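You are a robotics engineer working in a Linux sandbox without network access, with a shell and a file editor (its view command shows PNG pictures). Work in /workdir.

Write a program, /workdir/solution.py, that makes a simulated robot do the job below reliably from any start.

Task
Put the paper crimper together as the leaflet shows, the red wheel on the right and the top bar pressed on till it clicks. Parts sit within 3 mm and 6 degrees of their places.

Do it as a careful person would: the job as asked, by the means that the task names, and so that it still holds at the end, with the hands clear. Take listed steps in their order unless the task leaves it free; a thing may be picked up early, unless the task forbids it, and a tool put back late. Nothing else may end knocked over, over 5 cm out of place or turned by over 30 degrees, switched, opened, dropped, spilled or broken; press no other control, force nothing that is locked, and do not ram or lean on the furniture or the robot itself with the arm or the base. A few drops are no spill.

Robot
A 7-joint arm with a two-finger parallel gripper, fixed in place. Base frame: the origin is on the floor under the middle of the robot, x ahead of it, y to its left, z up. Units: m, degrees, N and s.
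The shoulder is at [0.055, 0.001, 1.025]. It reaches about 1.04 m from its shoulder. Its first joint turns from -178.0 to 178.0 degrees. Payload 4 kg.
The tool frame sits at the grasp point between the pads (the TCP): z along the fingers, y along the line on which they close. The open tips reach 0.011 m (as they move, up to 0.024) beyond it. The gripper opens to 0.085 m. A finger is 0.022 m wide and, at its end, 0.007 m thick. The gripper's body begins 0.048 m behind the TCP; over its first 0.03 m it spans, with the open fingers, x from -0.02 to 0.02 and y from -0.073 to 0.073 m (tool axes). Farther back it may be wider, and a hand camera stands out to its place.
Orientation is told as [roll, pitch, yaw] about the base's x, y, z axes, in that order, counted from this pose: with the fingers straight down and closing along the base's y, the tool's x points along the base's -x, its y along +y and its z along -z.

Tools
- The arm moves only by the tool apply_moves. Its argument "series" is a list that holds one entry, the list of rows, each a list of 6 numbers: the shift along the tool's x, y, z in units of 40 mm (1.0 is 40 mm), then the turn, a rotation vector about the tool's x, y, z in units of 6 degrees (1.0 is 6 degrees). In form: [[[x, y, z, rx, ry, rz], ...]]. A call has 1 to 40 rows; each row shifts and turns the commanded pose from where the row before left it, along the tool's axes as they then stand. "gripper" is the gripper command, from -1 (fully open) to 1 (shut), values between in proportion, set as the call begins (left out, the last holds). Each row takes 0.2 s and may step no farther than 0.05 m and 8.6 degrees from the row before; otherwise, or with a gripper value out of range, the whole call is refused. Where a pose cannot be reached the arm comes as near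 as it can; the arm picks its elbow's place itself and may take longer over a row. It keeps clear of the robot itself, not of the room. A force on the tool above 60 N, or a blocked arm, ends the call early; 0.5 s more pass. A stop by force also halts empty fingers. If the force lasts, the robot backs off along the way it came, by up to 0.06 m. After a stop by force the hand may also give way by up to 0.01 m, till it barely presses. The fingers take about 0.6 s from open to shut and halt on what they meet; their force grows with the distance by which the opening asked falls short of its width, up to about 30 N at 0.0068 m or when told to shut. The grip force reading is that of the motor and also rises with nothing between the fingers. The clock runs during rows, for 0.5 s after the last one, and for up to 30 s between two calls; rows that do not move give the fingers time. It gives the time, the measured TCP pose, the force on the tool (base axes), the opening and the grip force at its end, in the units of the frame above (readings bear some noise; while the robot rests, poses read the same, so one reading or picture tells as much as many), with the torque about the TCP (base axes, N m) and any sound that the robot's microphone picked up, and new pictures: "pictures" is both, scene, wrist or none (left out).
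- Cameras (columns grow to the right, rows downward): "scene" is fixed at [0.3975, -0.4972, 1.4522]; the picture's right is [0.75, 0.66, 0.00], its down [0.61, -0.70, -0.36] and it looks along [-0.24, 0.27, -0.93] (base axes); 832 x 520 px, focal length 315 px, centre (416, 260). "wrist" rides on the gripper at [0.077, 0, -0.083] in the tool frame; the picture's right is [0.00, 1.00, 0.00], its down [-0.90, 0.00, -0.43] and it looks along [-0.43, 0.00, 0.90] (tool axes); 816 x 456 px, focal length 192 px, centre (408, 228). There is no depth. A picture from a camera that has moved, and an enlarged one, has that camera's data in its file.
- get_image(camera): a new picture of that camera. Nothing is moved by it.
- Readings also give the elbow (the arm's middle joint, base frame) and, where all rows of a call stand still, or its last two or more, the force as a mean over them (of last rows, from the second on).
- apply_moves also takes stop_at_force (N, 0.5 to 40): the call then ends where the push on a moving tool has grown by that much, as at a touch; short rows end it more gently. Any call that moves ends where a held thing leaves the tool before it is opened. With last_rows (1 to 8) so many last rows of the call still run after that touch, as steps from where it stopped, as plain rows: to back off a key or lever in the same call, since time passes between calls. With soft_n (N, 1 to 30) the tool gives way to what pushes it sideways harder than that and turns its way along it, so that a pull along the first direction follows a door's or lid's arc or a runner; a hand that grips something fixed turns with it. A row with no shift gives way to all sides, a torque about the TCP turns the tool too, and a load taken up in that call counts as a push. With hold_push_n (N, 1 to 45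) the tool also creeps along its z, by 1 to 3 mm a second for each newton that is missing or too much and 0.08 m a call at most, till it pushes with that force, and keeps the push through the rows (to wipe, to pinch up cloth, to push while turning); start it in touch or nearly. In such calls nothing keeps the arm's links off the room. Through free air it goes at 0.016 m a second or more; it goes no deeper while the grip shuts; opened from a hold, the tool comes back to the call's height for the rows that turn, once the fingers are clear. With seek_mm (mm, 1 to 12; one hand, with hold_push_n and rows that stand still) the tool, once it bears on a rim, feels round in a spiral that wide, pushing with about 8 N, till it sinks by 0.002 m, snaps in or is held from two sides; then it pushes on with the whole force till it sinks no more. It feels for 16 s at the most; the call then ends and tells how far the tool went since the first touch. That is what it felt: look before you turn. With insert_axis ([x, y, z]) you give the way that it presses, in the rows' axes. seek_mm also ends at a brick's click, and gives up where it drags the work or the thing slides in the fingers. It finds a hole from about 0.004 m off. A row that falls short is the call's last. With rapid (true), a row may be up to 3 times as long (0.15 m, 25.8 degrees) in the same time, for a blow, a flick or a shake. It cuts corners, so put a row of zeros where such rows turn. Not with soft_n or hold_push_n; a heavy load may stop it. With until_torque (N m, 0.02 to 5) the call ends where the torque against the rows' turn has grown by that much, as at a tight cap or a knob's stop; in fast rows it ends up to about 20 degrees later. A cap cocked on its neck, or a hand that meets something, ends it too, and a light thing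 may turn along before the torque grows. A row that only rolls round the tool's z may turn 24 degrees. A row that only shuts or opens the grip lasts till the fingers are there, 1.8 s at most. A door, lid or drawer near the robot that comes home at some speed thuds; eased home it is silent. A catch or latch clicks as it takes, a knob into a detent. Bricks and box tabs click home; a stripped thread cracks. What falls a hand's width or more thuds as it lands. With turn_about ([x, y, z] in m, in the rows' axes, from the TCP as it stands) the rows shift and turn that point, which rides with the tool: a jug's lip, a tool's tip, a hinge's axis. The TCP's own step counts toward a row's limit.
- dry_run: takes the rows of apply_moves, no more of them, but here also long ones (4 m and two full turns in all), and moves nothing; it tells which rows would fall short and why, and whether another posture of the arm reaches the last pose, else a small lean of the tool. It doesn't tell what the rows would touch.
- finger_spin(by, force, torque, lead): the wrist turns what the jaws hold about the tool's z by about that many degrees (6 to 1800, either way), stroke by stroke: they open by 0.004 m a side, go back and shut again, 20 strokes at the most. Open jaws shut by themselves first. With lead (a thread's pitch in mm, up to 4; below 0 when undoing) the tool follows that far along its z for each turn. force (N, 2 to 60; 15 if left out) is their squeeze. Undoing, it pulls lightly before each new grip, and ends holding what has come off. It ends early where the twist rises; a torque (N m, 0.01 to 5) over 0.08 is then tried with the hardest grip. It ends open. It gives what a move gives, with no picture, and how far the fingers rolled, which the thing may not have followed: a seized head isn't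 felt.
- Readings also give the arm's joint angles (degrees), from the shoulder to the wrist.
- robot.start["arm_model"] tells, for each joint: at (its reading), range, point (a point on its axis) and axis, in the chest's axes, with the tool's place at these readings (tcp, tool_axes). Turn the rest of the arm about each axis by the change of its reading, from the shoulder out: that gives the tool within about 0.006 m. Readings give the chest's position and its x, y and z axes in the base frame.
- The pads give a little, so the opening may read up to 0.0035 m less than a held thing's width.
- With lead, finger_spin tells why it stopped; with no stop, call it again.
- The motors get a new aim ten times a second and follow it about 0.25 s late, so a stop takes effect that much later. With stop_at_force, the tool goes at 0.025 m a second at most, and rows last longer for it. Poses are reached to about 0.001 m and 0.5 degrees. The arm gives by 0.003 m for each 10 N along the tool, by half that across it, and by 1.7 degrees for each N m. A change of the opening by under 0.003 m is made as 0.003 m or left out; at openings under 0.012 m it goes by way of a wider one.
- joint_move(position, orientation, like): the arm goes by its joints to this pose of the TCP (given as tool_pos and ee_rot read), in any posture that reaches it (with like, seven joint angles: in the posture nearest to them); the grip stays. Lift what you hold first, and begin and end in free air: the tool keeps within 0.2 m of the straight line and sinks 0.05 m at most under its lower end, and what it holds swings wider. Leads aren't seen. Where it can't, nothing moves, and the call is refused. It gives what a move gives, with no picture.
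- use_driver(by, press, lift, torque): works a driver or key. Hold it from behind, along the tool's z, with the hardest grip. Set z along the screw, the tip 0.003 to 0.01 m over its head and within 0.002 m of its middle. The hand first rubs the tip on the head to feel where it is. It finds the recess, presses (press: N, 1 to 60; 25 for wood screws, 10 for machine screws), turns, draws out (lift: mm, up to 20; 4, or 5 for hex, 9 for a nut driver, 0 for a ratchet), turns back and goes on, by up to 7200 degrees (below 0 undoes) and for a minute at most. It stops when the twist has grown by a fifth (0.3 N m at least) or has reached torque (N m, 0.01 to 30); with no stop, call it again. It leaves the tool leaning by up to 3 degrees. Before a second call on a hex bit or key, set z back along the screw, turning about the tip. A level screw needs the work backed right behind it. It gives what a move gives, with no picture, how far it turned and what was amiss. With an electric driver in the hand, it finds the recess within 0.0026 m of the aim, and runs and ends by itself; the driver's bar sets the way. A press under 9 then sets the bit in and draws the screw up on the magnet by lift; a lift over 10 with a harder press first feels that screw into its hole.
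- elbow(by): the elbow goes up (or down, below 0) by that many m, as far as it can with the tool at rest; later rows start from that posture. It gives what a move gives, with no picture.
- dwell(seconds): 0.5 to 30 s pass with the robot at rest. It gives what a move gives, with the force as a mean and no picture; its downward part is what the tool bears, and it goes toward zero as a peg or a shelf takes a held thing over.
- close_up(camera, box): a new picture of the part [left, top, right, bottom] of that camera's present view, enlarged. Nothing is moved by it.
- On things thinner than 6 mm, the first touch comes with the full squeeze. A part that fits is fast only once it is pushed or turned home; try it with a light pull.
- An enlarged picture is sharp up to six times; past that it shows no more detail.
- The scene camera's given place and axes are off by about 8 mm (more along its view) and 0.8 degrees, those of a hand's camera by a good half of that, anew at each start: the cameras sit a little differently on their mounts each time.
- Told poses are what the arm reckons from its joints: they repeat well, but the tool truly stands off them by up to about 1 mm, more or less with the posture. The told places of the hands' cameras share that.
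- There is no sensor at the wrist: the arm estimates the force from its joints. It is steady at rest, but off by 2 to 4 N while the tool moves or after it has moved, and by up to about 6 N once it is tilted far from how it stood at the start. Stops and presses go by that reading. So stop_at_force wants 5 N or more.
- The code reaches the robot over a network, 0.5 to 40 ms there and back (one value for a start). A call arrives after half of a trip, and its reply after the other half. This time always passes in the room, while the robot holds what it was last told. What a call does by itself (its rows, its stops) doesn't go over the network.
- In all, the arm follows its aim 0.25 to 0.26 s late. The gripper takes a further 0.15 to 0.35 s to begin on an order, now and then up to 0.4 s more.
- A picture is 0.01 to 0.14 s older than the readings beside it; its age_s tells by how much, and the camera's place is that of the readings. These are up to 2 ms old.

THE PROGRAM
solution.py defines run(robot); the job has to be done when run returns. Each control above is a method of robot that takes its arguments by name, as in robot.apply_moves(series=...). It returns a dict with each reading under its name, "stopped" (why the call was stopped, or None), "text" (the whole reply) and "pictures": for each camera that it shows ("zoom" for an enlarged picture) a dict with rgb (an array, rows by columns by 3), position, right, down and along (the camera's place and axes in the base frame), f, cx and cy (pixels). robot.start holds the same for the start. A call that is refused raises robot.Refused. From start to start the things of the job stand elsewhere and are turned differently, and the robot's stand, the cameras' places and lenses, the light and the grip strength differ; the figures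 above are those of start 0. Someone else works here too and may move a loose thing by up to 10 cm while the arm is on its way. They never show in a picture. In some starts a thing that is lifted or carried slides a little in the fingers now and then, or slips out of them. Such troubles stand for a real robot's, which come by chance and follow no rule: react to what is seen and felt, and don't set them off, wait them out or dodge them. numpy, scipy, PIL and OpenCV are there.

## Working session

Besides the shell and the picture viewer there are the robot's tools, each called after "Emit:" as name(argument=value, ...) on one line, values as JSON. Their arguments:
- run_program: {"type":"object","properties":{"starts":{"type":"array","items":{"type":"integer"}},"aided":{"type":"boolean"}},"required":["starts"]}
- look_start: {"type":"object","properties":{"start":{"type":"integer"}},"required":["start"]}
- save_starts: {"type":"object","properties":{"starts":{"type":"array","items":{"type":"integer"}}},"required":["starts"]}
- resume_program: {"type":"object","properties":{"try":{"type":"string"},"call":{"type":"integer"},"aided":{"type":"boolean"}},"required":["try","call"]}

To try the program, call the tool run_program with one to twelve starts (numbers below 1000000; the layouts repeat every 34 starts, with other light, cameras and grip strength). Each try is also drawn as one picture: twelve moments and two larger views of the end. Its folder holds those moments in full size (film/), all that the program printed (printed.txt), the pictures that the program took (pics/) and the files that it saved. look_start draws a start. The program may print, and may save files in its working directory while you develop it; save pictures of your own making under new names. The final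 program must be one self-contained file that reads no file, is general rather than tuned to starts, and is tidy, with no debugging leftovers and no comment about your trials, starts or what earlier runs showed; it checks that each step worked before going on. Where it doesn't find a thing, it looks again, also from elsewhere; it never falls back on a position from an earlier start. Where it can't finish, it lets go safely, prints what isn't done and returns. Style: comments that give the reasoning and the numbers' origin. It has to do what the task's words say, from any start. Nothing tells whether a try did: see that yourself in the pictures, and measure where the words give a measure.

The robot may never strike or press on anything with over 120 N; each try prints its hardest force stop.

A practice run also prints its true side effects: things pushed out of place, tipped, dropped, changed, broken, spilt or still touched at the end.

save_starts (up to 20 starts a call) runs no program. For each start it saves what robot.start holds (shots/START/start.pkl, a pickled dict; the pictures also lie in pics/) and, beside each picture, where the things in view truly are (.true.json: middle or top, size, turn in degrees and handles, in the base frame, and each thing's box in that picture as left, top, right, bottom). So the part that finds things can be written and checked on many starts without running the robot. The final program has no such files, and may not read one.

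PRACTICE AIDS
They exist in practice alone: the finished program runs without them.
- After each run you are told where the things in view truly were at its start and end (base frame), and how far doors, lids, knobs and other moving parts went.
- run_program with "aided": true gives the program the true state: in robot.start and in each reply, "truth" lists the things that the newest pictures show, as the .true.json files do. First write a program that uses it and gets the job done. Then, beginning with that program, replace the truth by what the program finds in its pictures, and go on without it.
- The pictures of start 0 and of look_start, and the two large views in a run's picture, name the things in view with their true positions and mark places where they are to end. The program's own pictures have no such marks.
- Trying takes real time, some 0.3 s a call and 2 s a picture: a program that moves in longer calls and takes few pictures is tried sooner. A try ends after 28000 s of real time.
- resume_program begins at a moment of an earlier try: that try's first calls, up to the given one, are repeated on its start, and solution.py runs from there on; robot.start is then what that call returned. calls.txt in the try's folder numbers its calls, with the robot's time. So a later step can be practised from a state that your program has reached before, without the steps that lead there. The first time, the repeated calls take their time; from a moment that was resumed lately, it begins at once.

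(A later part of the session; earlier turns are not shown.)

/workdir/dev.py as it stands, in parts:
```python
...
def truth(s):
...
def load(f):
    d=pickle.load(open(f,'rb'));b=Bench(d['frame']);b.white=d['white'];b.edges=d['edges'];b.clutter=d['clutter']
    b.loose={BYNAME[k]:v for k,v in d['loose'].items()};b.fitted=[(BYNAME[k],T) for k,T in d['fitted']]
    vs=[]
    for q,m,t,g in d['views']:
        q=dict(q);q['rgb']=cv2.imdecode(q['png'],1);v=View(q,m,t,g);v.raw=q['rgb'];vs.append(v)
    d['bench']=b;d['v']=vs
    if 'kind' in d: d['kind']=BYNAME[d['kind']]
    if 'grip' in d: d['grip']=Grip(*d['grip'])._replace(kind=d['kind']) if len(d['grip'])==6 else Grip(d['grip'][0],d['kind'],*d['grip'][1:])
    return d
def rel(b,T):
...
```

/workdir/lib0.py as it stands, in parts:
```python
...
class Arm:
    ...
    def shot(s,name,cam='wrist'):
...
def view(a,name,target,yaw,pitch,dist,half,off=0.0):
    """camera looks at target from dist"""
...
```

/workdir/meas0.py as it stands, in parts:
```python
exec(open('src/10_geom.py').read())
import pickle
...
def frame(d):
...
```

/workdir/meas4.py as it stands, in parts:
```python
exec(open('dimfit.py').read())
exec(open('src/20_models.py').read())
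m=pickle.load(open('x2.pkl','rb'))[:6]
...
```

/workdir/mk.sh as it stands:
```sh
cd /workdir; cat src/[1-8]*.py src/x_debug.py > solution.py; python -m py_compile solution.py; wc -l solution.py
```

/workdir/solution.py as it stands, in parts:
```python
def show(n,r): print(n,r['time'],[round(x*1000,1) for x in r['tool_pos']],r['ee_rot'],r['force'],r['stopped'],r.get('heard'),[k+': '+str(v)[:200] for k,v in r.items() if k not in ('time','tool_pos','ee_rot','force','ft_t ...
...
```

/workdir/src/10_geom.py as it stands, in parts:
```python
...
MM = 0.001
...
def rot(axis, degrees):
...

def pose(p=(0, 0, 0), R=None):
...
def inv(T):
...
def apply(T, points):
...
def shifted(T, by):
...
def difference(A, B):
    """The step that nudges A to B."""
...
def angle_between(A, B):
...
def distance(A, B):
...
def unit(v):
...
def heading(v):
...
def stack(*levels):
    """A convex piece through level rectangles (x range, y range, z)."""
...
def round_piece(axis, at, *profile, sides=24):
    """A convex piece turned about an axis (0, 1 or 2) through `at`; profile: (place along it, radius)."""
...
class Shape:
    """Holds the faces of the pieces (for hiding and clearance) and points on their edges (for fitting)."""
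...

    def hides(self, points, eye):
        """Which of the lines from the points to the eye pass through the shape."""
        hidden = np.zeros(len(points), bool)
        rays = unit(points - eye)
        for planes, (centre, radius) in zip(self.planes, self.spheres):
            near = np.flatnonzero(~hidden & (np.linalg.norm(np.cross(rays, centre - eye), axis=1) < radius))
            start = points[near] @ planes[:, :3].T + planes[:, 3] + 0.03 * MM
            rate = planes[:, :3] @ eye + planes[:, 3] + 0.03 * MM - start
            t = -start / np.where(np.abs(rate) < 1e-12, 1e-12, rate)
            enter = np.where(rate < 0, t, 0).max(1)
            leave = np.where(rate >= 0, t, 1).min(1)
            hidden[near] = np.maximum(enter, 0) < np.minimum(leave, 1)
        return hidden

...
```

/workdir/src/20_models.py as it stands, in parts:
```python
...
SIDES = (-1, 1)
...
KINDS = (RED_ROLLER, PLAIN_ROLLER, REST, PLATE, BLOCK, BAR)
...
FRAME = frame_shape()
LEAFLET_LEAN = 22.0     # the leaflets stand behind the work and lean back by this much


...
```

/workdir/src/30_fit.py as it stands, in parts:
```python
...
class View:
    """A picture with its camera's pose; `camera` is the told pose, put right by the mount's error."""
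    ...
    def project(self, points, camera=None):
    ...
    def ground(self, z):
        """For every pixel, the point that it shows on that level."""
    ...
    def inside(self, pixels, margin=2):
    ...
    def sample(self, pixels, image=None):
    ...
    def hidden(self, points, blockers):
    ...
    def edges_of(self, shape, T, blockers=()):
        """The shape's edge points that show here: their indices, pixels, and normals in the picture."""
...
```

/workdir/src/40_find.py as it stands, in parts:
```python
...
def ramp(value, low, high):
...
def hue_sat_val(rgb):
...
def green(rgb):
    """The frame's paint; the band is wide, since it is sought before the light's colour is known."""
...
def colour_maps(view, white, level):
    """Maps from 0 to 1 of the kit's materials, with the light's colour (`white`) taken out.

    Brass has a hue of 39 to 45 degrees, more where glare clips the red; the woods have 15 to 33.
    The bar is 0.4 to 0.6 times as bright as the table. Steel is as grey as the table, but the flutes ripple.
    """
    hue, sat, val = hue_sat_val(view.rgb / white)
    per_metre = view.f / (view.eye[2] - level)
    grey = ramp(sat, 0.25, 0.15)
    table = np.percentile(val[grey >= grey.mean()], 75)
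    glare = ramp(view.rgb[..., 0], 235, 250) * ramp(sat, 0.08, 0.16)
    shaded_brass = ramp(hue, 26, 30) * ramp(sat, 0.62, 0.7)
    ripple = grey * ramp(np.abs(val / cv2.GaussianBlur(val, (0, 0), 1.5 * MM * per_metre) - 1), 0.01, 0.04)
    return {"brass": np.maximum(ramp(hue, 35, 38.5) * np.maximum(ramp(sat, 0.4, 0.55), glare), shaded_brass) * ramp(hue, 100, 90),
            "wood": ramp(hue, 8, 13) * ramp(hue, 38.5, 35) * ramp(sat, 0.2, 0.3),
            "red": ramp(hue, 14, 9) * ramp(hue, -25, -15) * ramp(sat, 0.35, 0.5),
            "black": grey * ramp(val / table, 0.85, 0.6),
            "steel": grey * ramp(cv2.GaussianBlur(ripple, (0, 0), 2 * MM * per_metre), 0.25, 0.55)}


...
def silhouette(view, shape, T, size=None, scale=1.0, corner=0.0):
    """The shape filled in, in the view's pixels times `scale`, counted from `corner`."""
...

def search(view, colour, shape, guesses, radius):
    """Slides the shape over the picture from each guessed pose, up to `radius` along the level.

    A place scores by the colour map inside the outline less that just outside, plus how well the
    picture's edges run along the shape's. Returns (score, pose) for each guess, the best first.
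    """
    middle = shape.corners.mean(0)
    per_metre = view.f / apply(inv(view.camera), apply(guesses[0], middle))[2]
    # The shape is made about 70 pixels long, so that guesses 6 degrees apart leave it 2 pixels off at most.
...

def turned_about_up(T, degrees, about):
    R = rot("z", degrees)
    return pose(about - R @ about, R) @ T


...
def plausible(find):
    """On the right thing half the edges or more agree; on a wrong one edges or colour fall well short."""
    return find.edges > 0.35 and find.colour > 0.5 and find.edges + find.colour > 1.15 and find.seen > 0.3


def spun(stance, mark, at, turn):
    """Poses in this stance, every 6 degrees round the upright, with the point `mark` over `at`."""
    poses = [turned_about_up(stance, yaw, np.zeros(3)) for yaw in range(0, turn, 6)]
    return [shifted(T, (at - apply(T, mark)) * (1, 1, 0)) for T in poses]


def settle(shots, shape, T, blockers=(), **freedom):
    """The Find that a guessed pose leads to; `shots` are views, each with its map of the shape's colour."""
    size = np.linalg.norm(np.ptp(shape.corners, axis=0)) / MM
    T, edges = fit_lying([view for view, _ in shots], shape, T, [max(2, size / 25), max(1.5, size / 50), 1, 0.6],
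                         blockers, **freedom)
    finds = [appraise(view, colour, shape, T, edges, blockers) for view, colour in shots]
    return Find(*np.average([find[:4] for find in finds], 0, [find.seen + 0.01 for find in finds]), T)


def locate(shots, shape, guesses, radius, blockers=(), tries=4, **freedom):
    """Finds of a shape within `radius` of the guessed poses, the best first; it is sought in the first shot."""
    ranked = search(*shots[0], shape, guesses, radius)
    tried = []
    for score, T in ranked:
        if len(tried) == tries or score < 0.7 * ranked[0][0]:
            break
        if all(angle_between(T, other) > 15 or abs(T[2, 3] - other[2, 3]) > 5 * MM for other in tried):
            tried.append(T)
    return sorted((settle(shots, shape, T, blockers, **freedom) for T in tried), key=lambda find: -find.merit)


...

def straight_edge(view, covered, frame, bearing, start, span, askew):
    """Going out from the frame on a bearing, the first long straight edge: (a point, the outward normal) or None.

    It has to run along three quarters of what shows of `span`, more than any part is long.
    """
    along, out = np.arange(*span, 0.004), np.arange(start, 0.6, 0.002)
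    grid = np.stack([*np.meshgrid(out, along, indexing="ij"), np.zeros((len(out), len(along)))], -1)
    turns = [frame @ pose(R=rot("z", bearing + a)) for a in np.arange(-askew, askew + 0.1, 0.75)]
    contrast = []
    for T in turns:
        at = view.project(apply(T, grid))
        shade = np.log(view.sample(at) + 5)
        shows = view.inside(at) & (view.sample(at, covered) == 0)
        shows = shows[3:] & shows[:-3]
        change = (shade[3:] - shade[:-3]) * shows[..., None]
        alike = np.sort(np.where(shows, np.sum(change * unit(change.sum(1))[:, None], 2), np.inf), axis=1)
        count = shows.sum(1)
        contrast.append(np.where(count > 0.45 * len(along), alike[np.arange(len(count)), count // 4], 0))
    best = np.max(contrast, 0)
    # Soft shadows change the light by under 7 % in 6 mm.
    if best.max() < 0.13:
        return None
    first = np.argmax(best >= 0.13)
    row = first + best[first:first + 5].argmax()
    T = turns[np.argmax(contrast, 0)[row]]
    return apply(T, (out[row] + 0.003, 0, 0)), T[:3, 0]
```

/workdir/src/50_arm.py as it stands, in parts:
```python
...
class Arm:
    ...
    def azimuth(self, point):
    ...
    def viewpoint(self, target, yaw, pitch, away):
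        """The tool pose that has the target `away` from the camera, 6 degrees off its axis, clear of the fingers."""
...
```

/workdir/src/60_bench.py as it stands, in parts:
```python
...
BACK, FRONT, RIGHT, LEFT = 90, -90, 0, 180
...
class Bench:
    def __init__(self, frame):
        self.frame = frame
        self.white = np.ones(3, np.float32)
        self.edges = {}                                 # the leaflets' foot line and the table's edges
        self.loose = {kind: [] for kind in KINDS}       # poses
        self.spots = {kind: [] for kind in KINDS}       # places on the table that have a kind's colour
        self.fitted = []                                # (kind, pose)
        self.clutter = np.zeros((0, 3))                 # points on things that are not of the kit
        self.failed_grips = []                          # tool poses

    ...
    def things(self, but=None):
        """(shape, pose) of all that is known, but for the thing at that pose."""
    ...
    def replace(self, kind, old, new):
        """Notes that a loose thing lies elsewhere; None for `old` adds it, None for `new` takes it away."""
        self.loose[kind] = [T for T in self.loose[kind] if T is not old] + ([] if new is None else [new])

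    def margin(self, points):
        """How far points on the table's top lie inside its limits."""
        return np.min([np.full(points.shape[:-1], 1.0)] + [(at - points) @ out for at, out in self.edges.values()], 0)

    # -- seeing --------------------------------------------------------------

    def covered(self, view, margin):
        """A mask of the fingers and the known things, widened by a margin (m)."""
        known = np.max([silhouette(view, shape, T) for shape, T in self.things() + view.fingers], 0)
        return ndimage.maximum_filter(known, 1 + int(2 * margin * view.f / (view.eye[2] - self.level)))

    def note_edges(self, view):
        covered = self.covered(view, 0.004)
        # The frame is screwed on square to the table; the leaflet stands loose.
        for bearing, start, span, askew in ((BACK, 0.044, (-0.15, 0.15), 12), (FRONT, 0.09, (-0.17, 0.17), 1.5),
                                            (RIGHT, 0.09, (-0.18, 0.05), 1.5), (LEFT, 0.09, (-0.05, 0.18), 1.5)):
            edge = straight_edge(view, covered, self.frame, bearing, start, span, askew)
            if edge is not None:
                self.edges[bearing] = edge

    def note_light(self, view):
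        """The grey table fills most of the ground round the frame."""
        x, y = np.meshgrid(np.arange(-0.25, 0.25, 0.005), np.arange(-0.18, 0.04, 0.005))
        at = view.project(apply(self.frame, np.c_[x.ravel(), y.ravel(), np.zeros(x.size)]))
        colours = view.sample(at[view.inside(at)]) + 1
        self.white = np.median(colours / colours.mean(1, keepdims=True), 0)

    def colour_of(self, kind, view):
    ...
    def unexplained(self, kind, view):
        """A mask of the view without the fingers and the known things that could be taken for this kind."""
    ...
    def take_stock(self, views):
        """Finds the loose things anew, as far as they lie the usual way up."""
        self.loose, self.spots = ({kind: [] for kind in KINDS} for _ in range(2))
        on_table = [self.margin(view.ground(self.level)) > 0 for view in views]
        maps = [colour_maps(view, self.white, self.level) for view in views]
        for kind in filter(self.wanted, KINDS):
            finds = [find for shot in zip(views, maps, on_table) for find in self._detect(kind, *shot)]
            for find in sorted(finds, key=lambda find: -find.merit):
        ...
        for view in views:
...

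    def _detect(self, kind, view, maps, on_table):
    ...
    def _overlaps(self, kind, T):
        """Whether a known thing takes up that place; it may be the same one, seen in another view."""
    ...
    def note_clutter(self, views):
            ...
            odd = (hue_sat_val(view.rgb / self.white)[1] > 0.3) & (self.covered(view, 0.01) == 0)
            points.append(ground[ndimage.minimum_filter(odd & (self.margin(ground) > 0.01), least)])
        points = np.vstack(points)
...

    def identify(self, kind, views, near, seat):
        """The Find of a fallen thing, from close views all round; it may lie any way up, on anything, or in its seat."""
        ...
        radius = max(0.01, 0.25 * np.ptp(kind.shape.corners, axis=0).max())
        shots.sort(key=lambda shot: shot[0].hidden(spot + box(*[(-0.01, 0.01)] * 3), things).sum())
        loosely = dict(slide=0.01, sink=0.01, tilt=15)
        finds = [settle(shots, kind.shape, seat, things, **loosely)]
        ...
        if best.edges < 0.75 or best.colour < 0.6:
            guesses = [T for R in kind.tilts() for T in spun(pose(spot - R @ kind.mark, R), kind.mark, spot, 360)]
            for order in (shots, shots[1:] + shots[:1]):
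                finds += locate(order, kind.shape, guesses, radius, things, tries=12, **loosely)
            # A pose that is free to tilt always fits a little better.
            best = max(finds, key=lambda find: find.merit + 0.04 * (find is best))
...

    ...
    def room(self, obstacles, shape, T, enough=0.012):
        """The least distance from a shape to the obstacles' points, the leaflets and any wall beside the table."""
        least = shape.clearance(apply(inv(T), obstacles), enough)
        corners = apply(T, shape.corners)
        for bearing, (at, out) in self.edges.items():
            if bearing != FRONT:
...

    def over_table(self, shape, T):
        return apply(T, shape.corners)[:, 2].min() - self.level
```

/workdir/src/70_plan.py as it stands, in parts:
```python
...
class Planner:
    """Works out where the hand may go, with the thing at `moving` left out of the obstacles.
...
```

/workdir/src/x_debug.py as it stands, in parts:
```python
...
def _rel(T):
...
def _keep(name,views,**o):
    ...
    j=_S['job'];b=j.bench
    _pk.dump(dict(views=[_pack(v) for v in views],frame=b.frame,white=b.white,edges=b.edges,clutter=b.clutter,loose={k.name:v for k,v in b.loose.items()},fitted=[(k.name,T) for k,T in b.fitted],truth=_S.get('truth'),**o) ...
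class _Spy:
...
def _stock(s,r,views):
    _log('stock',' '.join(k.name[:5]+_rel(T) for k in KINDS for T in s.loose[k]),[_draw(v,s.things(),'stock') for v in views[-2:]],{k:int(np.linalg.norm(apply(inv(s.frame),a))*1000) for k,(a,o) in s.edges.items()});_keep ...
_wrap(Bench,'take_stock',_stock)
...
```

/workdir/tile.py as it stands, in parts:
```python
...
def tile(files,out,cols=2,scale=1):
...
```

```bash
cd /workdir; export OMP_NUM_THREADS=1; cat runs/016_start16/pics/004_wrist.json | cut -c1-400; python - <<'E'
exec(open('t13.py').read().split("if __name__")[0])
def pic(f):
    d=json.load(open(f+'.json'));d['rgb']=cv2.imread(f+'.png')[:,:,::-1];return d
A=Arm(types.SimpleNamespace(start=pickle.load(open('shots/16/start.pkl','rb'))))
z=View(pic('runs/016_start16/pics/003_zoom'));tool=z.told@inv(A.camera_in_tool)
w=View(pic('runs/016_start16/pics/004_wrist'),tool=tool,gap=0.085)
f=locate([(z,green(z.rgb))],FRAME,spun(pose(.74*UP),FRAME.corners.mean(0),np.array([.58,.28,0]),360),0.05,sink=0.01)[0]
print(f[:4],f.pose[:3,3],heading(f.pose[:3,0]));B=Bench(f.pose);B.note_edges(w)
for k,(a,o) in B.edges.items(): print(k,apply(inv(B.frame),a),heading(o)-heading(B.frame[:3,0]))
for twist,pitch in ((-70,25),(0,5),(70,25)):
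    target=apply(B.frame,(0,-0.02,0.04));t=A.viewpoint(target,A.azimuth(target)+180+twist,pitch,0.23)
    print(rel(B,t),Planner(A,B).room(t,FULL_GAP))
E
```

```text
{"position": [0.5112, 0.2585, 1.1329], "right": [0.5031, -0.8642, -0.0013], "down": [-0.7801, -0.4547, 0.4297], "along": [-0.3719, -0.2152, -0.9029], "f": 192.1, "cx": 408.0, "cy": 228.0, "age_s": 0.035}
(np.float64(1.2321453980271284), np.float64(0.4543864241902296), np.float64(0.9555179476737976), np.float64(1.0)) [0.567 0.282 0.74 ] -45.98329637484104
90 [-0.002  0.071  0.   ] 91.5
-90 [ 0.003 -0.203  0.   ] -89.24999999999997
0 [0.451 0.012 0.   ] 1.5
[-56.7 -24.6 161.5|-180.0 -25.0 5.0] 0.012
[-3.5 -31.4 173.7|-180.0 -5.0 75.0] 0.012
[46.4 -52.9 161.5|180.0 -25.0 145.0] 0.012
```

```bash
cd /workdir; export OMP_NUM_THREADS=1; python - <<'E'
exec(open('t13.py').read().split("if __name__")[0])
def pic(f):
    d=json.load(open(f+'.json'));d['rgb']=cv2.imread(f+'.png')[:,:,::-1];return d
A=Arm(types.SimpleNamespace(start=pickle.load(open('shots/16/start.pkl','rb'))))
z=View(pic('runs/016_start16/pics/003_zoom'));tool=z.told@inv(A.camera_in_tool)
w=View(pic('runs/016_start16/pics/004_wrist'),tool=tool,gap=0.085)
for h in (-46,-45,-44.5,-44):
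    B=Bench(pose((.567,.282,.74),rot('z',h)));B.note_edges(w)
    print(h,[(k,np.round(apply(inv(B.frame),a)[:2]*1000),round(heading(o)-h,1)) for k,(a,o) in B.edges.items()])
print([ (t['name'],apply(inv(B.frame),t['centre']),t['yaw']-h) for t in truth(16) if t['name'] in('top bar','feed plate')])
E
```

```text
-46 [(90, array([-3., 71.]), np.float64(92.2)), (-90, array([   3., -203.]), np.float64(-89.2)), (0, array([451.,  12.]), np.float64(1.5))]
-45 [(90, array([-1., 71.]), np.float64(90.8)), (-90, array([   0., -203.]), np.float64(-90.0)), (0, array([219.,   6.]), np.float64(1.5))]
-44.5 [(90, array([-1., 71.]), np.float64(90.8)), (-90, array([  -3., -203.]), np.float64(-90.8)), (0, array([219.,   6.]), np.float64(1.5))]
-44 [(90, array([ 0., 71.]), np.float64(90.0)), (-90, array([  -3., -203.]), np.float64(-90.8)), (0, array([219.,   6.]), np.float64(1.5))]
[('feed plate', array([ 0.238, -0.151,  0.01 ]), -25.0), ('top bar', array([ 0.174, -0.018,  0.006]), -88.0)]
```

```bash
cd /workdir; export OMP_NUM_THREADS=1; ls runs/016_start25/k*stock*; python - <<'E'
exec(open('dev.py').read())
d=load(sorted(glob.glob('runs/016_start25/k*stock*'))[1]);b=d['bench']
b.loose={k:[] for k in KINDS}
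op=plausible
def plausible(f): print('  ',np.round(f[:4],2),rel(b,f.pose));return op(f)
ims=[]
for v in d['v']:
    maps=colour_maps(v,b.white,b.level);print('view')
    list(b._detect(RED_ROLLER,v,maps,b.margin(v.ground(b.level))>0))
v=d['v'][0];maps=colour_maps(v,b.white,b.level)
im=np.dstack([maps['steel'],maps['wood']*0.5,maps['red']])*255
tile([cv2.resize(x[60:300,150:450],None,fx=2,fy=2) for x in (v.raw[:,:,::-1].copy(),im.astype(np.uint8))],'v/m.png',2,1)
E
```

```text
runs/016_start25/k02_stock.pkl
runs/016_start25/k04_stock.pkl
runs/016_start25/k28_stock.pkl
view
   [1.03 0.4  0.65 1.  ] [-260.3 -40.5 27.0|-0.0 0.0 -8.7]
view
view
   [1.05 0.64 0.34 0.8 ] [-259.4 -37.7 26.8|-0.0 0.0 -10.5]
view
```

View /workdir/v/m.png

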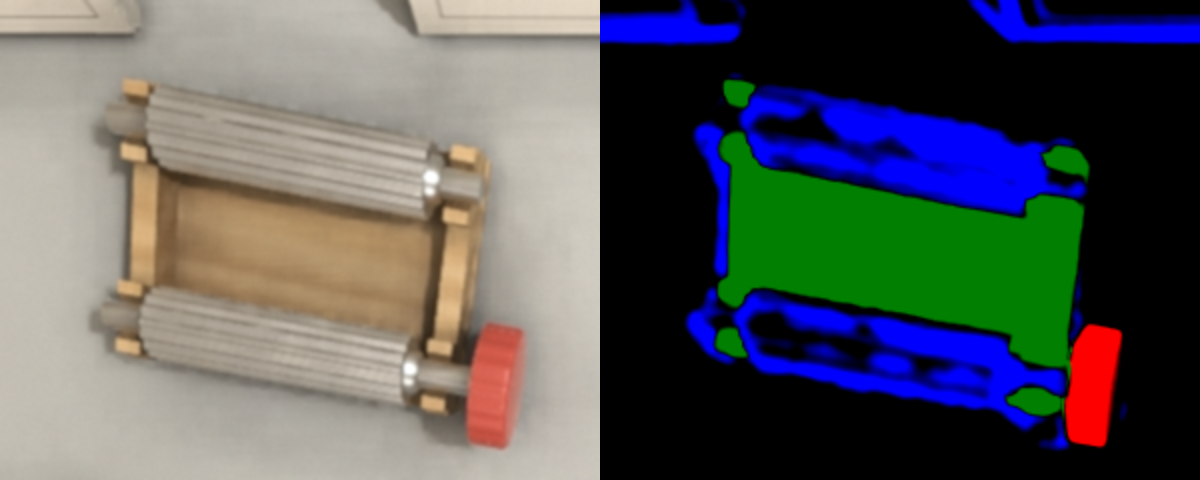

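```bash
cd /workdir; export OMP_NUM_THREADS=1; cat > t15.py <<'E'
exec(open('dev.py').read())
for run in sorted(glob.glob('runs/01[56]_*')):
    o=[]
    for f in sorted(glob.glob(run+'/k*stock*'))[:1]+sorted(glob.glob(run+'/k*refind*'))[:7]:
        d=load(f);b=d['bench'];v=d['v'][0]
        if d.get('kind',PLAIN_ROLLER) is not PLAIN_ROLLER or not b.loose[PLAIN_ROLLER]: continue
        hue,sat,val=hue_sat_val(v.rgb/b.white);pm=v.f/(v.eye[2]-b.level)
        r=cv2.GaussianBlur(np.minimum(np.abs(val/cv2.GaussianBlur(val,(0,0),1.5*MM*pm)-1),0.04),(0,0),2*MM*pm)
        S=Shape([round_piece(0,np.zeros(3),(-42,10),(42,10))]);m=silhouette(v,S,b.loose[PLAIN_ROLLER][0])>0
        t=(b.covered(v,0.01)==0)&(b.margin(v.ground(b.level))>0.01)&(sat<0.15)
        c=colour_maps(v,b.white,b.level)['steel']
        o.append('%.0f/%.0f t%.0f/%.0f a%.0f c%.1f'%(*np.percentile(r[m],[20,50])*1000,*(np.percentile(r[t],[50,90])*1000 if t.any() else (0,0)),np.percentile(r[sat<0.2],30)*1000,c[m].mean()))
    print(run[5:],' | '.join(o))
E
python t15.py
```

```text
015_start0 24/32 t2/4 a2 c0.9 | 36/38 t3/7 a3 c1.0 | 33/36 t4/8 a4 c1.0
015_start1 33/35 t3/6 a3 c1.0
015_start3 26/31 t6/8 a6 c0.9 | 23/28 t8/9 a8 c0.9 | 23/28 t8/10 a9 c0.8
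015_start4 32/35 t2/5 a2 c1.0 | 35/38 t3/5 a3 c1.0 | 31/35 t3/5 a3 c1.0
015_start5 28/31 t5/7 a5 c1.0 | 35/37 t6/9 a6 c1.0 | 35/37 t7/10 a7 c1.0
015_start6 28/33 t5/7 a5 c1.0 | 34/36 t7/10 a7 c1.0 | 31/34 t7/12 a7 c1.0
016_start1 33/35 t3/5 a3 c1.0 | 34/37 t4/7 a5 c1.0 | 31/35 t5/8 a6 c1.0
016_start11 30/33 t3/5 a3 c1.0 | 35/37 t4/6 a4 c1.0 | 35/37 t4/6 a4 c1.0 | 34/37 t4/5 a5 c1.0 | 32/36 t4/5 a4 c1.0 | 27/32 t4/5 a5 c0.9
016_start13 24/33 t7/9 a7 c0.9 | 34/36 t9/12 a10 c1.0 | 28/32 t9/13 a10 c1.0
016_start16 
016_start23 33/35 t3/5 a3 c1.0 | 36/38 t4/6 a4 c1.0 | 33/38 t3/7 a5 c1.0
016_start25 22/26 t2/4 a2 c0.8 | 34/36 t2/8 a3 c1.0 | 30/36 t2/6 a4 c1.0
016_start28 32/35 t5/7 a5 c1.0 | 35/38 t6/9 a6 c1.0 | 35/38 t7/9 a7 c1.0
016_start3 26/31 t6/7 a6 c0.9 | 22/26 t8/9 a8 c0.8 | 22/27 t8/10 a9 c0.8
016_start5 27/31 t5/7 a5 c1.0 | 35/37 t6/8 a6 c1.0 | 33/37 t7/10 a7 c1.0
016_start6 28/33 t5/7 a5 c1.0 | 34/36 t7/11 a7 c1.0 | 31/35 t7/12 a8 c1.0
016_start8 32/35 t2/5 a2 c1.0 | 37/38 t3/8 a3 c1.0 | 33/37 t3/8 a4 c1.0
016_start9 30/34 t4/6 a4 c1.0 | 34/36 t5/6 a5 c1.0 | 28/35 t5/6 a5 c0.9
```

```bash
cd /workdir; export OMP_NUM_THREADS=1; python - <<'E'
p='src/10_geom.py';s=open(p).read()
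s=s.replace('''    def hides(self, points, eye):''','''    def apart(self, other, T):
        """At least how far this one-piece shape is from another that lies at T in its axes."""
        outside = apply(T, other.corners) @ self.planes[0][:, :3].T + self.planes[0][:, 3]
        starts = np.cumsum([0] + [len(piece) for piece in other.pieces[:-1]])
        return np.minimum.reduceat(outside, starts).max(1).min()

    def hides(self, points, eye):''')
open(p,'w').write(s)

p='src/20_models.py';s=open(p).read()
s=s.replace('''LEAFLET_LEAN = 22.0     # the leaflets stand behind the work and lean back by this much
''','''# The leaflets stand in a row behind the work and lean back by 22 degrees; the origin is the right end of their foot.
LEAFLETS = Shape([stack(((-1500, 0), (0, 300), -10), ((-1500, 0), (0, 300), 0), ((-1500, 0), (121, 300), 300))], spacing=500)
''')
open(p,'w').write(s)

p='src/40_find.py';s=open(p).read()
s=s.replace('''    ripple = grey * ramp(np.abs(val / cv2.GaussianBlur(val, (0, 0), 1.5 * MM * per_metre) - 1), 0.01, 0.04)
''','''    ripple = grey * np.minimum(np.abs(val / cv2.GaussianBlur(val, (0, 0), 1.5 * MM * per_metre) - 1), 0.03)
    ripple = cv2.GaussianBlur(ripple, (0, 0), 2 * MM * per_metre)
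    grain = np.percentile(ripple[grey >= grey.mean()], 30)
''')
s=s.replace('''grey * ramp(cv2.GaussianBlur(ripple, (0, 0), 2 * MM * per_metre), 0.25, 0.55)}''','''grey * ramp(ripple, 1.2 * grain + 0.004, 1.6 * grain + 0.009)}''')
a=s.index('def straight_edge')
s=s[:a]+'''def shade_at(view, covered, points):
    """The colours at the points, as logarithms so that the light's strength drops out, and which of them show."""
    at = view.project(points)
    return np.log(view.sample(at) + 5), view.inside(at) & (view.sample(at, covered) == 0)


def straight_edge(view, covered, start, span, askew, widths):
    """Going out along the x of the pose `start`, the first long straight edge: a pose on it with x outward, or None.

    The colour has to change along three quarters of what shows of `span`, between points that lie each of the
    `widths` apart: a wide one tells the table's edge from parts that happen to lie in a row.
    """
    along, out = np.arange(*span, 0.004), np.arange(0, 0.5, 0.002)
    grid = np.stack([*np.meshgrid(out, along, indexing="ij"), np.zeros((len(out), len(along)))], -1)

    def contrast(T, width):
        (near, shows), (far, shows_too) = (shade_at(view, covered, apply(T, grid + (s * width / 2, 0, 0))) for s in SIDES)
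        shows &= shows_too
        change = (far - near) * shows[..., None]
        alike = np.sort(np.where(shows, np.sum(change * unit(change.sum(1))[:, None], 2), np.inf), axis=1)
        count = shows.sum(1)
        return np.where(count > 0.45 * len(along), alike[np.arange(len(count)), count // 4], 0)

    turns = [start @ pose(R=rot("z", a)) for a in np.arange(-askew, askew + 0.1, 0.75)]
    sharp = np.array([contrast(T, widths[0]) * np.all([contrast(T, w) > 0.06 for w in widths[1:]], 0) for T in turns])
    best = sharp.max(0)
    # Soft shadows change the light by under 7 % in 6 mm.
    if best.max() < 0.13:
        return None
    first = np.argmax(best >= 0.13)
    row = first + best[first:first + 5].argmax()
    return turns[sharp[:, row].argmax()] @ pose((out[row], 0, 0))


def edge_end(view, covered, edge):
    """How far to the right a straight edge goes on, to the middle of the first 30 mm without it; or None."""
    right, across = np.arange(0, 0.45, 0.003), np.arange(-0.012, 0.013, 0.002)
    grid = np.stack([*np.meshgrid(across, -right), np.zeros((len(right), len(across)))], -1)
    shade, shows = shade_at(view, covered, apply(edge, grid))
    shade = ndimage.uniform_filter1d(shade, 3, axis=0)
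    change = np.linalg.norm(shade[:, 3:] - shade[:, :-3], axis=2).max(1)
    missing = ndimage.minimum_filter1d(shows.all(1) & (change < 0.1), 10)
    return right[missing.argmax()] if missing.any() else None
'''
open(p,'w').write(s)

p='src/60_bench.py';s=open(p).read()
s=s.replace('''        self.edges = {}                                 # the leaflets' foot line and the table's edges
''','''        self.edges = {}                                 # the table's, as poses with x outward
        # Till their foot is seen, the leaflets are taken to stand right behind the frame and to have no end.
        self.leaflets_end = 0.45
        self.leaflets = frame @ pose((self.leaflets_end, 0.045, 0))
''')
a=s.index('    def margin(self');b=s.index('    # -- seeing')
s=s[:a]+'''    def margin(self, points):
        """How far points on the table's top lie inside its edges and clear of the leaflets."""
        right, back = np.moveaxis(apply(inv(self.leaflets), points)[..., :2], -1, 0)
        # The table reaches back at least as far as the leaflets' stand, which is 165 mm deep.
        return np.min([np.maximum(right, -back), 0.165 - back]
                      + [-apply(inv(edge), points)[..., 0] for edge in self.edges.values()], 0)

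'''+s[b:]
a=s.index('    def note_edges(self');b=s.index('    def note_light')
s=s[:a]+'''    def on_table(self, view, margin):
        """A mask of where the view shows the table's top, or what lies on it."""
        ground, back = view.ground(self.level), inv(self.leaflets)
        behind = LEAFLETS.hides(apply(back, ground.reshape(-1, 3)), apply(back, view.eye)).reshape(ground.shape[:2])
        return (self.margin(ground) > margin) & ~behind

    def note_edges(self, view):
        """The frame is screwed on square to the table; the leaflet stands loose, and may be askew."""
        covered = self.covered(view, 0.004)

        def start(bearing, out):
            return self.frame @ pose(R=rot("z", bearing)) @ pose((out, 0, 0))

        for bearing, span in ((FRONT, (-0.17, 0.17)), (RIGHT, (-0.18, 0.05)), (LEFT, (-0.05, 0.18))):
            edge = straight_edge(view, covered, start(bearing, 0.1), span, 1.5, (0.006, 0.1))
            if edge is not None:
                self.edges[bearing] = edge
        foot = straight_edge(view, covered, start(BACK, 0.047), (-0.15, 0.15), 12, (0.006,))
        if foot is not None:
            self.leaflets_end = edge_end(view, covered, foot) or self.leaflets_end
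            self.leaflets = foot @ pose((0, -self.leaflets_end, 0), rot("z", -90))

'''+s[b:]
s=s.replace("on_table = [self.margin(view.ground(self.level)) > 0 for view in views]","on_table = [self.on_table(view, 0) for view in views]")
s=s.replace("odd & (self.margin(ground) > 0.01)","odd & self.on_table(view, 0.01)")
a=s.index('        corners = apply(T, shape.corners)\n        for bearing');b=s.index('    def over_table')
s=s[:a]+'''        walls = [-apply(inv(edge) @ T, shape.corners)[:, 0].max() for bearing, edge in self.edges.items() if bearing != FRONT]
        # These lines are known to some 5 mm only.
        return min(least, min(walls + [LEAFLETS.apart(shape, inv(self.leaflets) @ T)]) - 0.006)

'''+s[b:]
open(p,'w').write(s)

p='src/x_debug.py';s=open(p).read()
s=s.replace("edges=b.edges,","edges=b.edges,leaflets=b.leaflets,")
s=s.replace("{k:int(np.linalg.norm(apply(inv(s.frame),a))*1000) for k,(a,o) in s.edges.items()}","_rel(s.leaflets),{k:int(distance(s.frame,a)*1000) for k,a in s.edges.items()}")
open(p,'w').write(s)
p='dev.py';s=open(p).read()
s=s.replace("b.clutter=d['clutter']\n","""b.clutter=d['clutter']
    if 'leaflets' in d: b.leaflets=d['leaflets']
    else:
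        b.edges={k:pose(a,rot('z',heading(o))) for k,(a,o) in b.edges.items()};b.leaflets=b.edges.pop(90)@pose((0,-.45,0),rot('z',-90))
""")
open(p,'w').write(s)
E
cat > t16.py <<'E'
exec(open('dev.py').read())
def pic(f):
    d=json.load(open(f+'.json'));d['rgb']=cv2.imread(f+'.png')[:,:,::-1];return d
for run in sys.argv[1:]:
    fs=sorted(glob.glob(run+'/k*stock*'))
    if not fs: continue
    s=int(run.split('start')[1]);d=load(fs[0]);b0=d['bench'];b=Bench(b0.frame);b.white=b0.white
    v=d['v'][0];cit=inv(v.tool)@v.told;mount=difference(v.told,v.camera)
    p=pic(sorted(glob.glob(run+'/pics/*wrist.png'))[1][:-4]);w=View(p,mount);w=View(p,mount,w.told@inv(cit),0.085)
    E=lambda:('%.0f %.0f %.0f'%(*apply(inv(b.frame),b.leaflets[:3,3])[:2]*1000,heading(b.leaflets[:3,0])-heading(b.frame[:3,0])),[int(distance(b.frame,a)*1000) for a in b.edges.values()])
    b.note_edges(w);e0=E();log=[];od=b._detect
    def det(kind,*a):
        for f in od(kind,*a): log.append((kind,f));yield f
    b._detect=det;b.take_stock(d['v'])
    L=[t for t in truth(s) if t['name']=='crimper leaflet'];tl=''
    if L: T=pose(L[0]['centre'],rot('z',L[0]['yaw']))@pose((.21,-.0825,0));tl='true %.0f %.0f'%tuple(apply(inv(b.frame),T[:3,3])[:2]*1000)
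    print(s,*e0,*E(),tl,' '.join('%s%.0f/%.0f'%(k.name[:2],f.edges*100,f.colour*100) for k in KINDS for T in b.loose[k] for kk,f in log if f.pose is T),len(b.clutter))
E
python t16.py runs/016_start{1,3,5,6,8,9} runs/015_start0 >/tmp/a & python t16.py runs/016_start{11,13,23,25,28} runs/015_start4 > /tmp/b; wait; cat /tmp/a /tmp/b
```

```text
1 450 69 0 [200, 445] 234 71 0 [200, 445]  re46/93 pl71/91 ro49/88 fe98/97 be95/76 be82/50 to90/100 524
3 450 73 1 [200, 463] 222 72 1 [200, 463, 446] true 195 64 re52/92 pl51/87 ro52/88 fe84/96 be100/71 be86/78 to66/100 192
5 450 45 -2 [199, 447] 237 51 -2 [199, 447]  re50/89 pl46/87 ro53/91 fe84/94 be84/84 be66/67 to82/100 508
6 285 77 0 [197, 447] 285 79 0 [197, 446] true 255 75 re65/86 pl74/93 ro70/94 fe77/95 be99/67 be77/74 to82/99 516
8 213 51 -2 [200, 445] 217 59 -2 [200, 446]  re49/93 pl40/93 ro67/91 fe87/97 be87/80 be79/62 to52/98 532
9 249 46 -3 [199, 447] 243 42 -3 [199, 447]  re67/92 pl43/95 ro66/89 fe76/96 be98/78 be91/60 to93/98 544
0 222 69 0 [200, 445] 219 63 0 [200, 445]  re80/90 pl70/95 ro71/97 fe87/94 be84/76 be70/71 to99/99 540
11 240 68 1 [200, 445] 231 68 1 [200, 448] true 209 66 re63/90 pl53/92 ro66/88 fe81/94 be91/80 be83/75 to79/100 488
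13 174 80 8 [200, 445] 174 82 8 [200, 448]  re44/88 pl54/90 ro42/86 fe78/96 be93/76 be93/75 to73/100 404
23 222 76 1 [200, 448] 219 80 1 [200, 445]  re56/91 pl50/95 ro49/89 fe90/95 be98/68 be92/77 to63/100 496
25 285 69 0 [200, 445] 336 71 0 [200, 445]  re40/91 pl74/93 ro67/92 fe80/95 be88/70 be83/67 to81/100 540
28 162 51 1 [200, 448] 165 55 1 [200, 448]  re60/90 pl73/94 ro49/94 fe96/96 be96/86 be96/73 to97/100 532
4 349 55 -2 [200, 447] 343 53 -3 [200, 446]  re50/91 pl60/96 ro69/87 fe64/96 be96/81 be83/79 to75/100 520
```

```bash
cd /workdir; export OMP_NUM_THREADS=1; python - <<'E'
p='src/40_find.py';s=open(p).read()
s=s.replace("find.colour > 0.5 and","find.colour > 0.4 and");open(p,'w').write(s)
E
python - <<'E'
exec(open('dev.py').read())
d=load('runs/016_start9/k43_ident.pkl');b=d['bench'];kind=d['kind']
print([t for t in d['truth'] if t['name']=='feed plate'])
om=meeting_point
def meeting_point(*a):
    r=om(*a);print('spot',apply(inv(b.frame),r));return r
os_=settle;F=[]
def settle(*a,**k):
    f=os_(*a,**k);F.append(f);return f
t0=time.time();r=b.identify(kind,d['v'],d['near'],d['seat']);print(r,time.time()-t0)
for f in sorted(F,key=lambda f:-f.merit)[:6]: print(np.round(f[:4],2),rel(b,f.pose),b._overlaps(kind,f.pose))
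T=b.frame@pose((1,-32,33),rot('z',5)@rot('x',-90));T[:3,3]=apply(b.frame,np.array((-1,-32,33))*MM)
shots=[(v,np.where(b.unexplained(kind,v),b.colour_of(kind,v),np.float32(0.4))) for v in d['v']]
f=os_(shots,kind.shape,T,b.things(),slide=0.01,sink=0.01,tilt=15);print(np.round(f[:4],2),rel(b,f.pose),b._overlaps(kind,f.pose))
E
```

```text
[{'name': 'feed plate', 'centre': [0.615, 0.42, 0.773], 'size': [0.092, 0.05, 0.021], 'yaw': -40.0, 'tilt': 90, 'foot_top_z': [0.748, 0.798]}]
spot [-0.002 -0.024  0.05 ]
None 41.33105945587158
[1.   0.42 0.61 0.9 ] [4.5 -27.7 53.8|120.0 -43.2 168.2] True
[0.95 0.34 0.7  0.86] [0.8 -27.4 49.8|-90.6 22.0 7.7] False
[0.94 0.35 0.66 0.88] [-0.6 -17.6 49.7|89.8 22.4 2.8] False
[0.91 0.37 0.65 0.71] [-5.7 -24.2 46.9|-65.4 31.6 12.8] True
[0.9  0.29 0.69 0.88] [-2.2 -27.9 48.4|-90.0 0.0 3.4] True
[0.9  0.31 0.7  0.8 ] [-9.0 -24.2 50.1|-87.5 2.6 4.2] True
[1.4  0.82 0.72 0.74] [-0.7 -30.4 31.7|-90.3 -0.1 4.9] False
```

```bash
cd /workdir; export OMP_NUM_THREADS=1; python - <<'E'
p='src/40_find.py';s=open(p).read()
a=s.index('def search(view');b=s.index('def turned_about_up')
s=s[:a]+'''class Scorer:
    """Scores places for a shape in one view: the colour map inside its outline less that just outside,
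    plus how well the picture's edges run along the shape's."""

    def __init__(self, view, colour, shape, near):
        self.view, self.shape = view, shape
        per_metre = view.f / apply(inv(view.camera), near)[2]
        # The shape is made about 70 pixels long, so that guesses 6 degrees apart leave it 2 pixels off at most.
        self.scale = min(1.0, 70 / (np.linalg.norm(np.ptp(shape.corners, axis=0)) * per_metre))
        self.pixel = 1 / (per_metre * self.scale)
        rgb, colour = (cv2.resize(image, None, fx=self.scale, fy=self.scale, interpolation=cv2.INTER_AREA)
                       for image in (view.rgb, colour))
        gx, gy = cv2.Sobel(rgb, -1, 1, 0, scale=1 / 8), cv2.Sobel(rgb, -1, 0, 1, scale=1 / 8)
        # Twice the edge's angle, so that light-to-dark and dark-to-light count alike.
        energy = (gx * gx + gy * gy).sum(2) + 4.0 ** 2
        twice = np.dstack([(gx * gx - gy * gy).sum(2), 2 * (gx * gy).sum(2)]) / energy[..., None]
        self.pad = 250
        self.maps = cv2.copyMakeBorder(np.dstack([colour, cv2.GaussianBlur(twice, (0, 0), 1)]), *[self.pad] * 4,
                                       cv2.BORDER_CONSTANT)

    def scores(self, T, shifts):
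        view, shape, scale = self.view, self.shape, self.scale
        middle = apply(T, shape.corners.mean(0))
        moves = np.round((view.project(middle + shifts) - view.project(middle)) * scale).astype(int)
        outline = (view.project(apply(T, shape.corners)) + 0.5) * scale - 0.5
        corner = np.floor(outline.min(0)).astype(int) - 5
        size = np.ceil(outline.max(0)).astype(int) + 6 - corner
        low, high = corner + self.pad + moves.min(0), corner + self.pad + moves.max(0) + size
        _, at, normal = view.edges_of(shape, T)
        if len(at) < 10 or low.min() < 0 or np.any(high > self.maps.shape[1::-1]):
            return np.zeros(len(shifts))
        filled = silhouette(view, shape, T, size, scale, corner)
        ring = cv2.dilate(filled, np.ones((9, 9), np.uint8)) - filled
        template = np.zeros(filled.shape + (3,), np.float32)
        template[..., 0] = filled / filled.sum() - ring / ring.sum()
        u, v = np.round((at + 0.5) * scale - 0.5 - corner).astype(int).T
        np.add.at(template, (v, u, 1), (normal[:, 0] ** 2 - normal[:, 1] ** 2) / len(at))
        np.add.at(template, (v, u, 2), 2 * normal[:, 0] * normal[:, 1] / len(at))
        scores = cv2.matchTemplate(self.maps[low[1]:high[1], low[0]:high[0]], template, cv2.TM_CCORR)
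        u, v = (moves - moves.min(0)).T
        return scores[v, u]


def search(shots, shape, guesses, radius, rise):
    """Shifts each guessed pose, by up to `radius` along the level and `rise` up and down, to where it scores best.

    `shots` are views, each with its map of the shape's colour. Returns (score, pose) pairs, the best first.
    """
    scorers = [Scorer(view, colour, shape, apply(guesses[0], shape.corners.mean(0))) for view, colour in shots]
    step = scorers[0].pixel * (2 if rise else 1)
    shifts = box(*[step * np.arange(-np.ceil(far / step), np.ceil(far / step) + 1) for far in (radius, radius, rise)])
    found = []
    for T in guesses:
        scores = sum(scorer.scores(T, shifts) for scorer in scorers)
        found.append((scores.max(), shifted(T, shifts[scores.argmax()])))
    return sorted(found, key=lambda pair: -pair[0])


'''+s[b:]
s=s.replace('''def spun(stance, mark, at, turn):
    """Poses in this stance, every 6 degrees round the upright, with the point `mark` over `at`."""
    poses = [turned_about_up(stance, yaw, np.zeros(3)) for yaw in range(0, turn, 6)]''','''def spun(stance, mark, at, turn, step=6):
    """Poses in this stance, turned step by step round the upright, with the point `mark` over `at`."""
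    poses = [turned_about_up(stance, yaw, np.zeros(3)) for yaw in range(0, turn, step)]''')
s=s.replace('''    """The Find that a guessed pose leads to; `shots` are views, each with its map of the shape's colour."""''','''    """The Find that a guessed pose leads to."""''')
a=s.index('def locate(');b=s.index('def meeting_point')
s=s[:a]+'''def locate(shots, shape, guesses, radius, blockers=(), rise=0.0, tries=4, **freedom):
    """Finds of a shape near the guessed poses, the best first."""
    ranked = search(shots, shape, guesses, radius, rise)
    tried = []
    for score, T in ranked:
        if len(tried) == tries or score <= 0.7 * ranked[0][0]:
            break
        if all(angle_between(T, other) > 15 or abs(T[2, 3] - other[2, 3]) > 5 * MM for other in tried):
            tried.append(T)
    return sorted((settle(shots, shape, T, blockers, **freedom) for T in tried), key=lambda find: -find.merit)


'''+s[b:]
open(p,'w').write(s)
p='src/60_bench.py';s=open(p).read()
s=s.replace('''        shots.sort(key=lambda shot: shot[0].hidden(spot + box(*[(-0.01, 0.01)] * 3), things).sum())
''','')
s=s.replace('''spun(pose(spot - R @ kind.mark, R), kind.mark, spot, 360)]
            for order in (shots, shots[1:] + shots[:1]):
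                finds += locate(order, kind.shape, guesses, radius, things, tries=12, **loosely)
''','''spun(pose(spot - R @ kind.mark, R), kind.mark, spot, 360, 10)]
            finds += locate(shots, kind.shape, guesses, radius, things, rise=radius, tries=24, **loosely)
''')
open(p,'w').write(s)
E
cat > t17.py <<'E'
exec(open('dev.py').read())
names={'plain roller':'plain fluted roller'}
os_=settle;F=[]
def settle(*a,**k):
    f=os_(*a,**k);F.append(f);return f
for f in sys.argv[1:]:
    d=load(f);b=d['bench'];kind=d['kind'];F.clear()
    t0=time.time();r=b.identify(kind,d['v'],d['near'],d['seat'])
    best=r or max(F,key=lambda f:f.merit);c=apply(best.pose,(kind.shape.corners.min(0)+kind.shape.corners.max(0))/2)
    e=[(round(np.linalg.norm(np.array(t['centre'])-c)*1000),t['tilt']) for t in d['truth'] or [] if t['name']==names.get(kind.name,kind.name)]
    print(f[5:-10],kind.name[:5],'OK' if r else 'none',np.round(best[:4],2),rel(b,best.pose),e,f'{time.time()-t0:.0f}s',flush=True)
E
python t17.py runs/016_start9/k{43,46,49,33,40}_ident.pkl > /tmp/a & python t17.py runs/016_start25/k*ident.pkl runs/016_start28/k*ident.pkl runs/016_start1/k*ident.pkl >/tmp/b; wait; cat /tmp/a /tmp/b
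```

```text
016_start9/k43 feed  OK [1.18 0.58 0.73 0.79] [-1.8 -15.7 33.7|105.7 -0.8 4.6] [(6, 90)] 50s
016_start9/k46 feed  OK [1.18 0.58 0.8  0.66] [-5.0 -29.9 31.7|-88.1 -0.1 4.9] [(3, 90)] 51s
016_start9/k49 feed  OK [1.39 0.76 0.84 0.7 ] [-1.1 -30.4 32.0|-90.3 0.2 4.6] [(1, 90)] 48s
016_start9/k33 feed  OK [1.65 0.86 0.98 1.  ] [198.0 -79.1 -1.2|-0.0 0.0 32.2] [(0, 0)] 5s
016_start9/k40 feed  OK [1.12 0.37 0.89 1.  ] [-478.2 -12.0 -0.2|-0.0 0.0 89.7] [(476, 90)] 49s
016_start25/k07 red-w none [0.93 0.26 0.73 1.  ] [-87.0 75.2 22.5|-3.6 11.4 5.0] [(206, 90)] 16s
016_start25/k10 red-w OK [1.37 0.66 0.83 1.  ] [-259.6 -38.5 26.8|-0.0 0.0 -10.2] [(3, 90)] 13s
016_start28/k42 top b OK [1.06 0.4  0.76 0.93] [10.6 54.1 23.1|-88.3 -19.8 -174.8] [(263, 0)] 32s
016_start28/k45 top b none [0.97 0.34 0.74 0.87] [-2.4 51.9 23.1|90.4 4.5 -4.8] [(277, 0)] 29s
016_start28/k48 top b none [0.92 0.32 0.64 0.93] [-0.9 53.9 40.3|-90.7 -20.5 175.2] [(277, 0)] 30s
016_start28/k51 top b none [0.95 0.27 0.78 0.99] [-6.1 43.5 58.1|-117.7 -24.0 -175.1] [(286, 0)] 31s
016_start1/k39 top b OK [1.65 0.85 1.   1.  ] [208.9 13.6 0.7|0.3 -0.0 8.7] [(1, 0)] 27s
```

```bash
cd /workdir; export OMP_NUM_THREADS=1; cat > /tmp/x.py <<'E'
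exec(open('dev.py').read())
d=load(sys.argv[1]);b=d['bench'];kind=d['kind']
TT=b.frame@pose(np.array((-0.7,-30.4,31.7))*MM,rot('z',4.9)@rot('x',-90.3))
osr=search
def search(*a):
    r=osr(*a)
    if len(r)>1000:
        print('top',[round(x[0],2) for x in r[:200:20]])
        for i,(sc,T) in enumerate(r):
            if angle_between(T,TT)<12: print(i,round(sc,2),rel(b,T))
    return r
os_=settle
def settle(shots,shape,T,*a,**k):
    f=os_(shots,shape,T,*a,**k)
    if angle_between(T,TT)<25: print('settle',rel(b,T),np.round(f[:4],2),rel(b,f.pose))
    return f
b.identify(kind,d['v'],d['near'],d['seat'])
E
python /tmp/x.py runs/016_start9/k43_ident.pkl > /tmp/a & python /tmp/x.py runs/016_start9/k46_ident.pkl > /tmp/b; wait; cat /tmp/a /tmp/b
```

```text
settle [-0.9 -30.5 25.0|-90.0 0.0 3.1] [0.88 0.32 0.69 0.72] [-1.4 -30.6 26.7|-90.0 -0.0 3.8]
top [np.float32(3.08), np.float32(2.72), np.float32(2.53), np.float32(2.44), np.float32(2.39), np.float32(2.28), np.float32(2.2), np.float32(2.13), np.float32(2.07), np.float32(2.02)]
4 2.98 [-8.2 -29.4 25.7|-90.0 0.0 5.1]
32 2.58 [-9.6 -25.1 44.0|-90.0 -0.0 -4.9]
54 2.45 [4.0 -27.0 44.0|-90.0 0.0 15.1]
settle [0.4 -29.4 37.9|-90.0 -22.5 5.1] [1.04 0.42 0.77 0.78] [-0.1 -28.8 37.0|-85.6 -21.2 3.6]
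settle [-8.2 -29.4 25.7|-90.0 0.0 5.1] [1.16 0.56 0.77 0.72] [-8.8 -28.8 31.4|-85.0 -0.2 5.0]
settle [0.4 -29.4 50.1|-90.0 22.5 5.1] [0.91 0.29 0.7  0.87] [-0.0 -29.1 48.0|-88.4 23.4 5.7]
settle [2.0 -30.4 25.0|-90.0 0.0 3.1] [1.02 0.4  0.85 0.63] [1.0 -30.6 25.8|-90.0 -0.0 4.2]
top [np.float32(2.97), np.float32(2.48), np.float32(2.25), np.float32(2.14), np.float32(2.03), np.float32(1.96), np.float32(1.87), np.float32(1.83), np.float32(1.78), np.float32(1.73)]
3 2.9 [-4.2 -30.4 32.7|-90.0 0.0 5.1]
59 2.14 [-2.8 -34.4 29.7|-90.0 0.0 15.1]
134 1.84 [0.9 -32.5 29.7|-90.0 -0.0 -4.9]
settle [-4.2 -30.4 32.7|-90.0 0.0 5.1] [1.18 0.58 0.8  0.66] [-5.0 -29.9 31.7|-88.1 -0.1 4.9]
settle [-4.2 -30.4 44.9|-90.0 22.5 5.1] [0.95 0.38 0.66 0.83] [-5.1 -30.8 44.9|-90.1 22.0 5.1]
settle [4.5 -30.3 57.1|-90.0 -22.5 5.1] [0.8  0.29 0.56 0.78] [4.0 -29.6 56.6|-89.0 -20.7 4.9]
```

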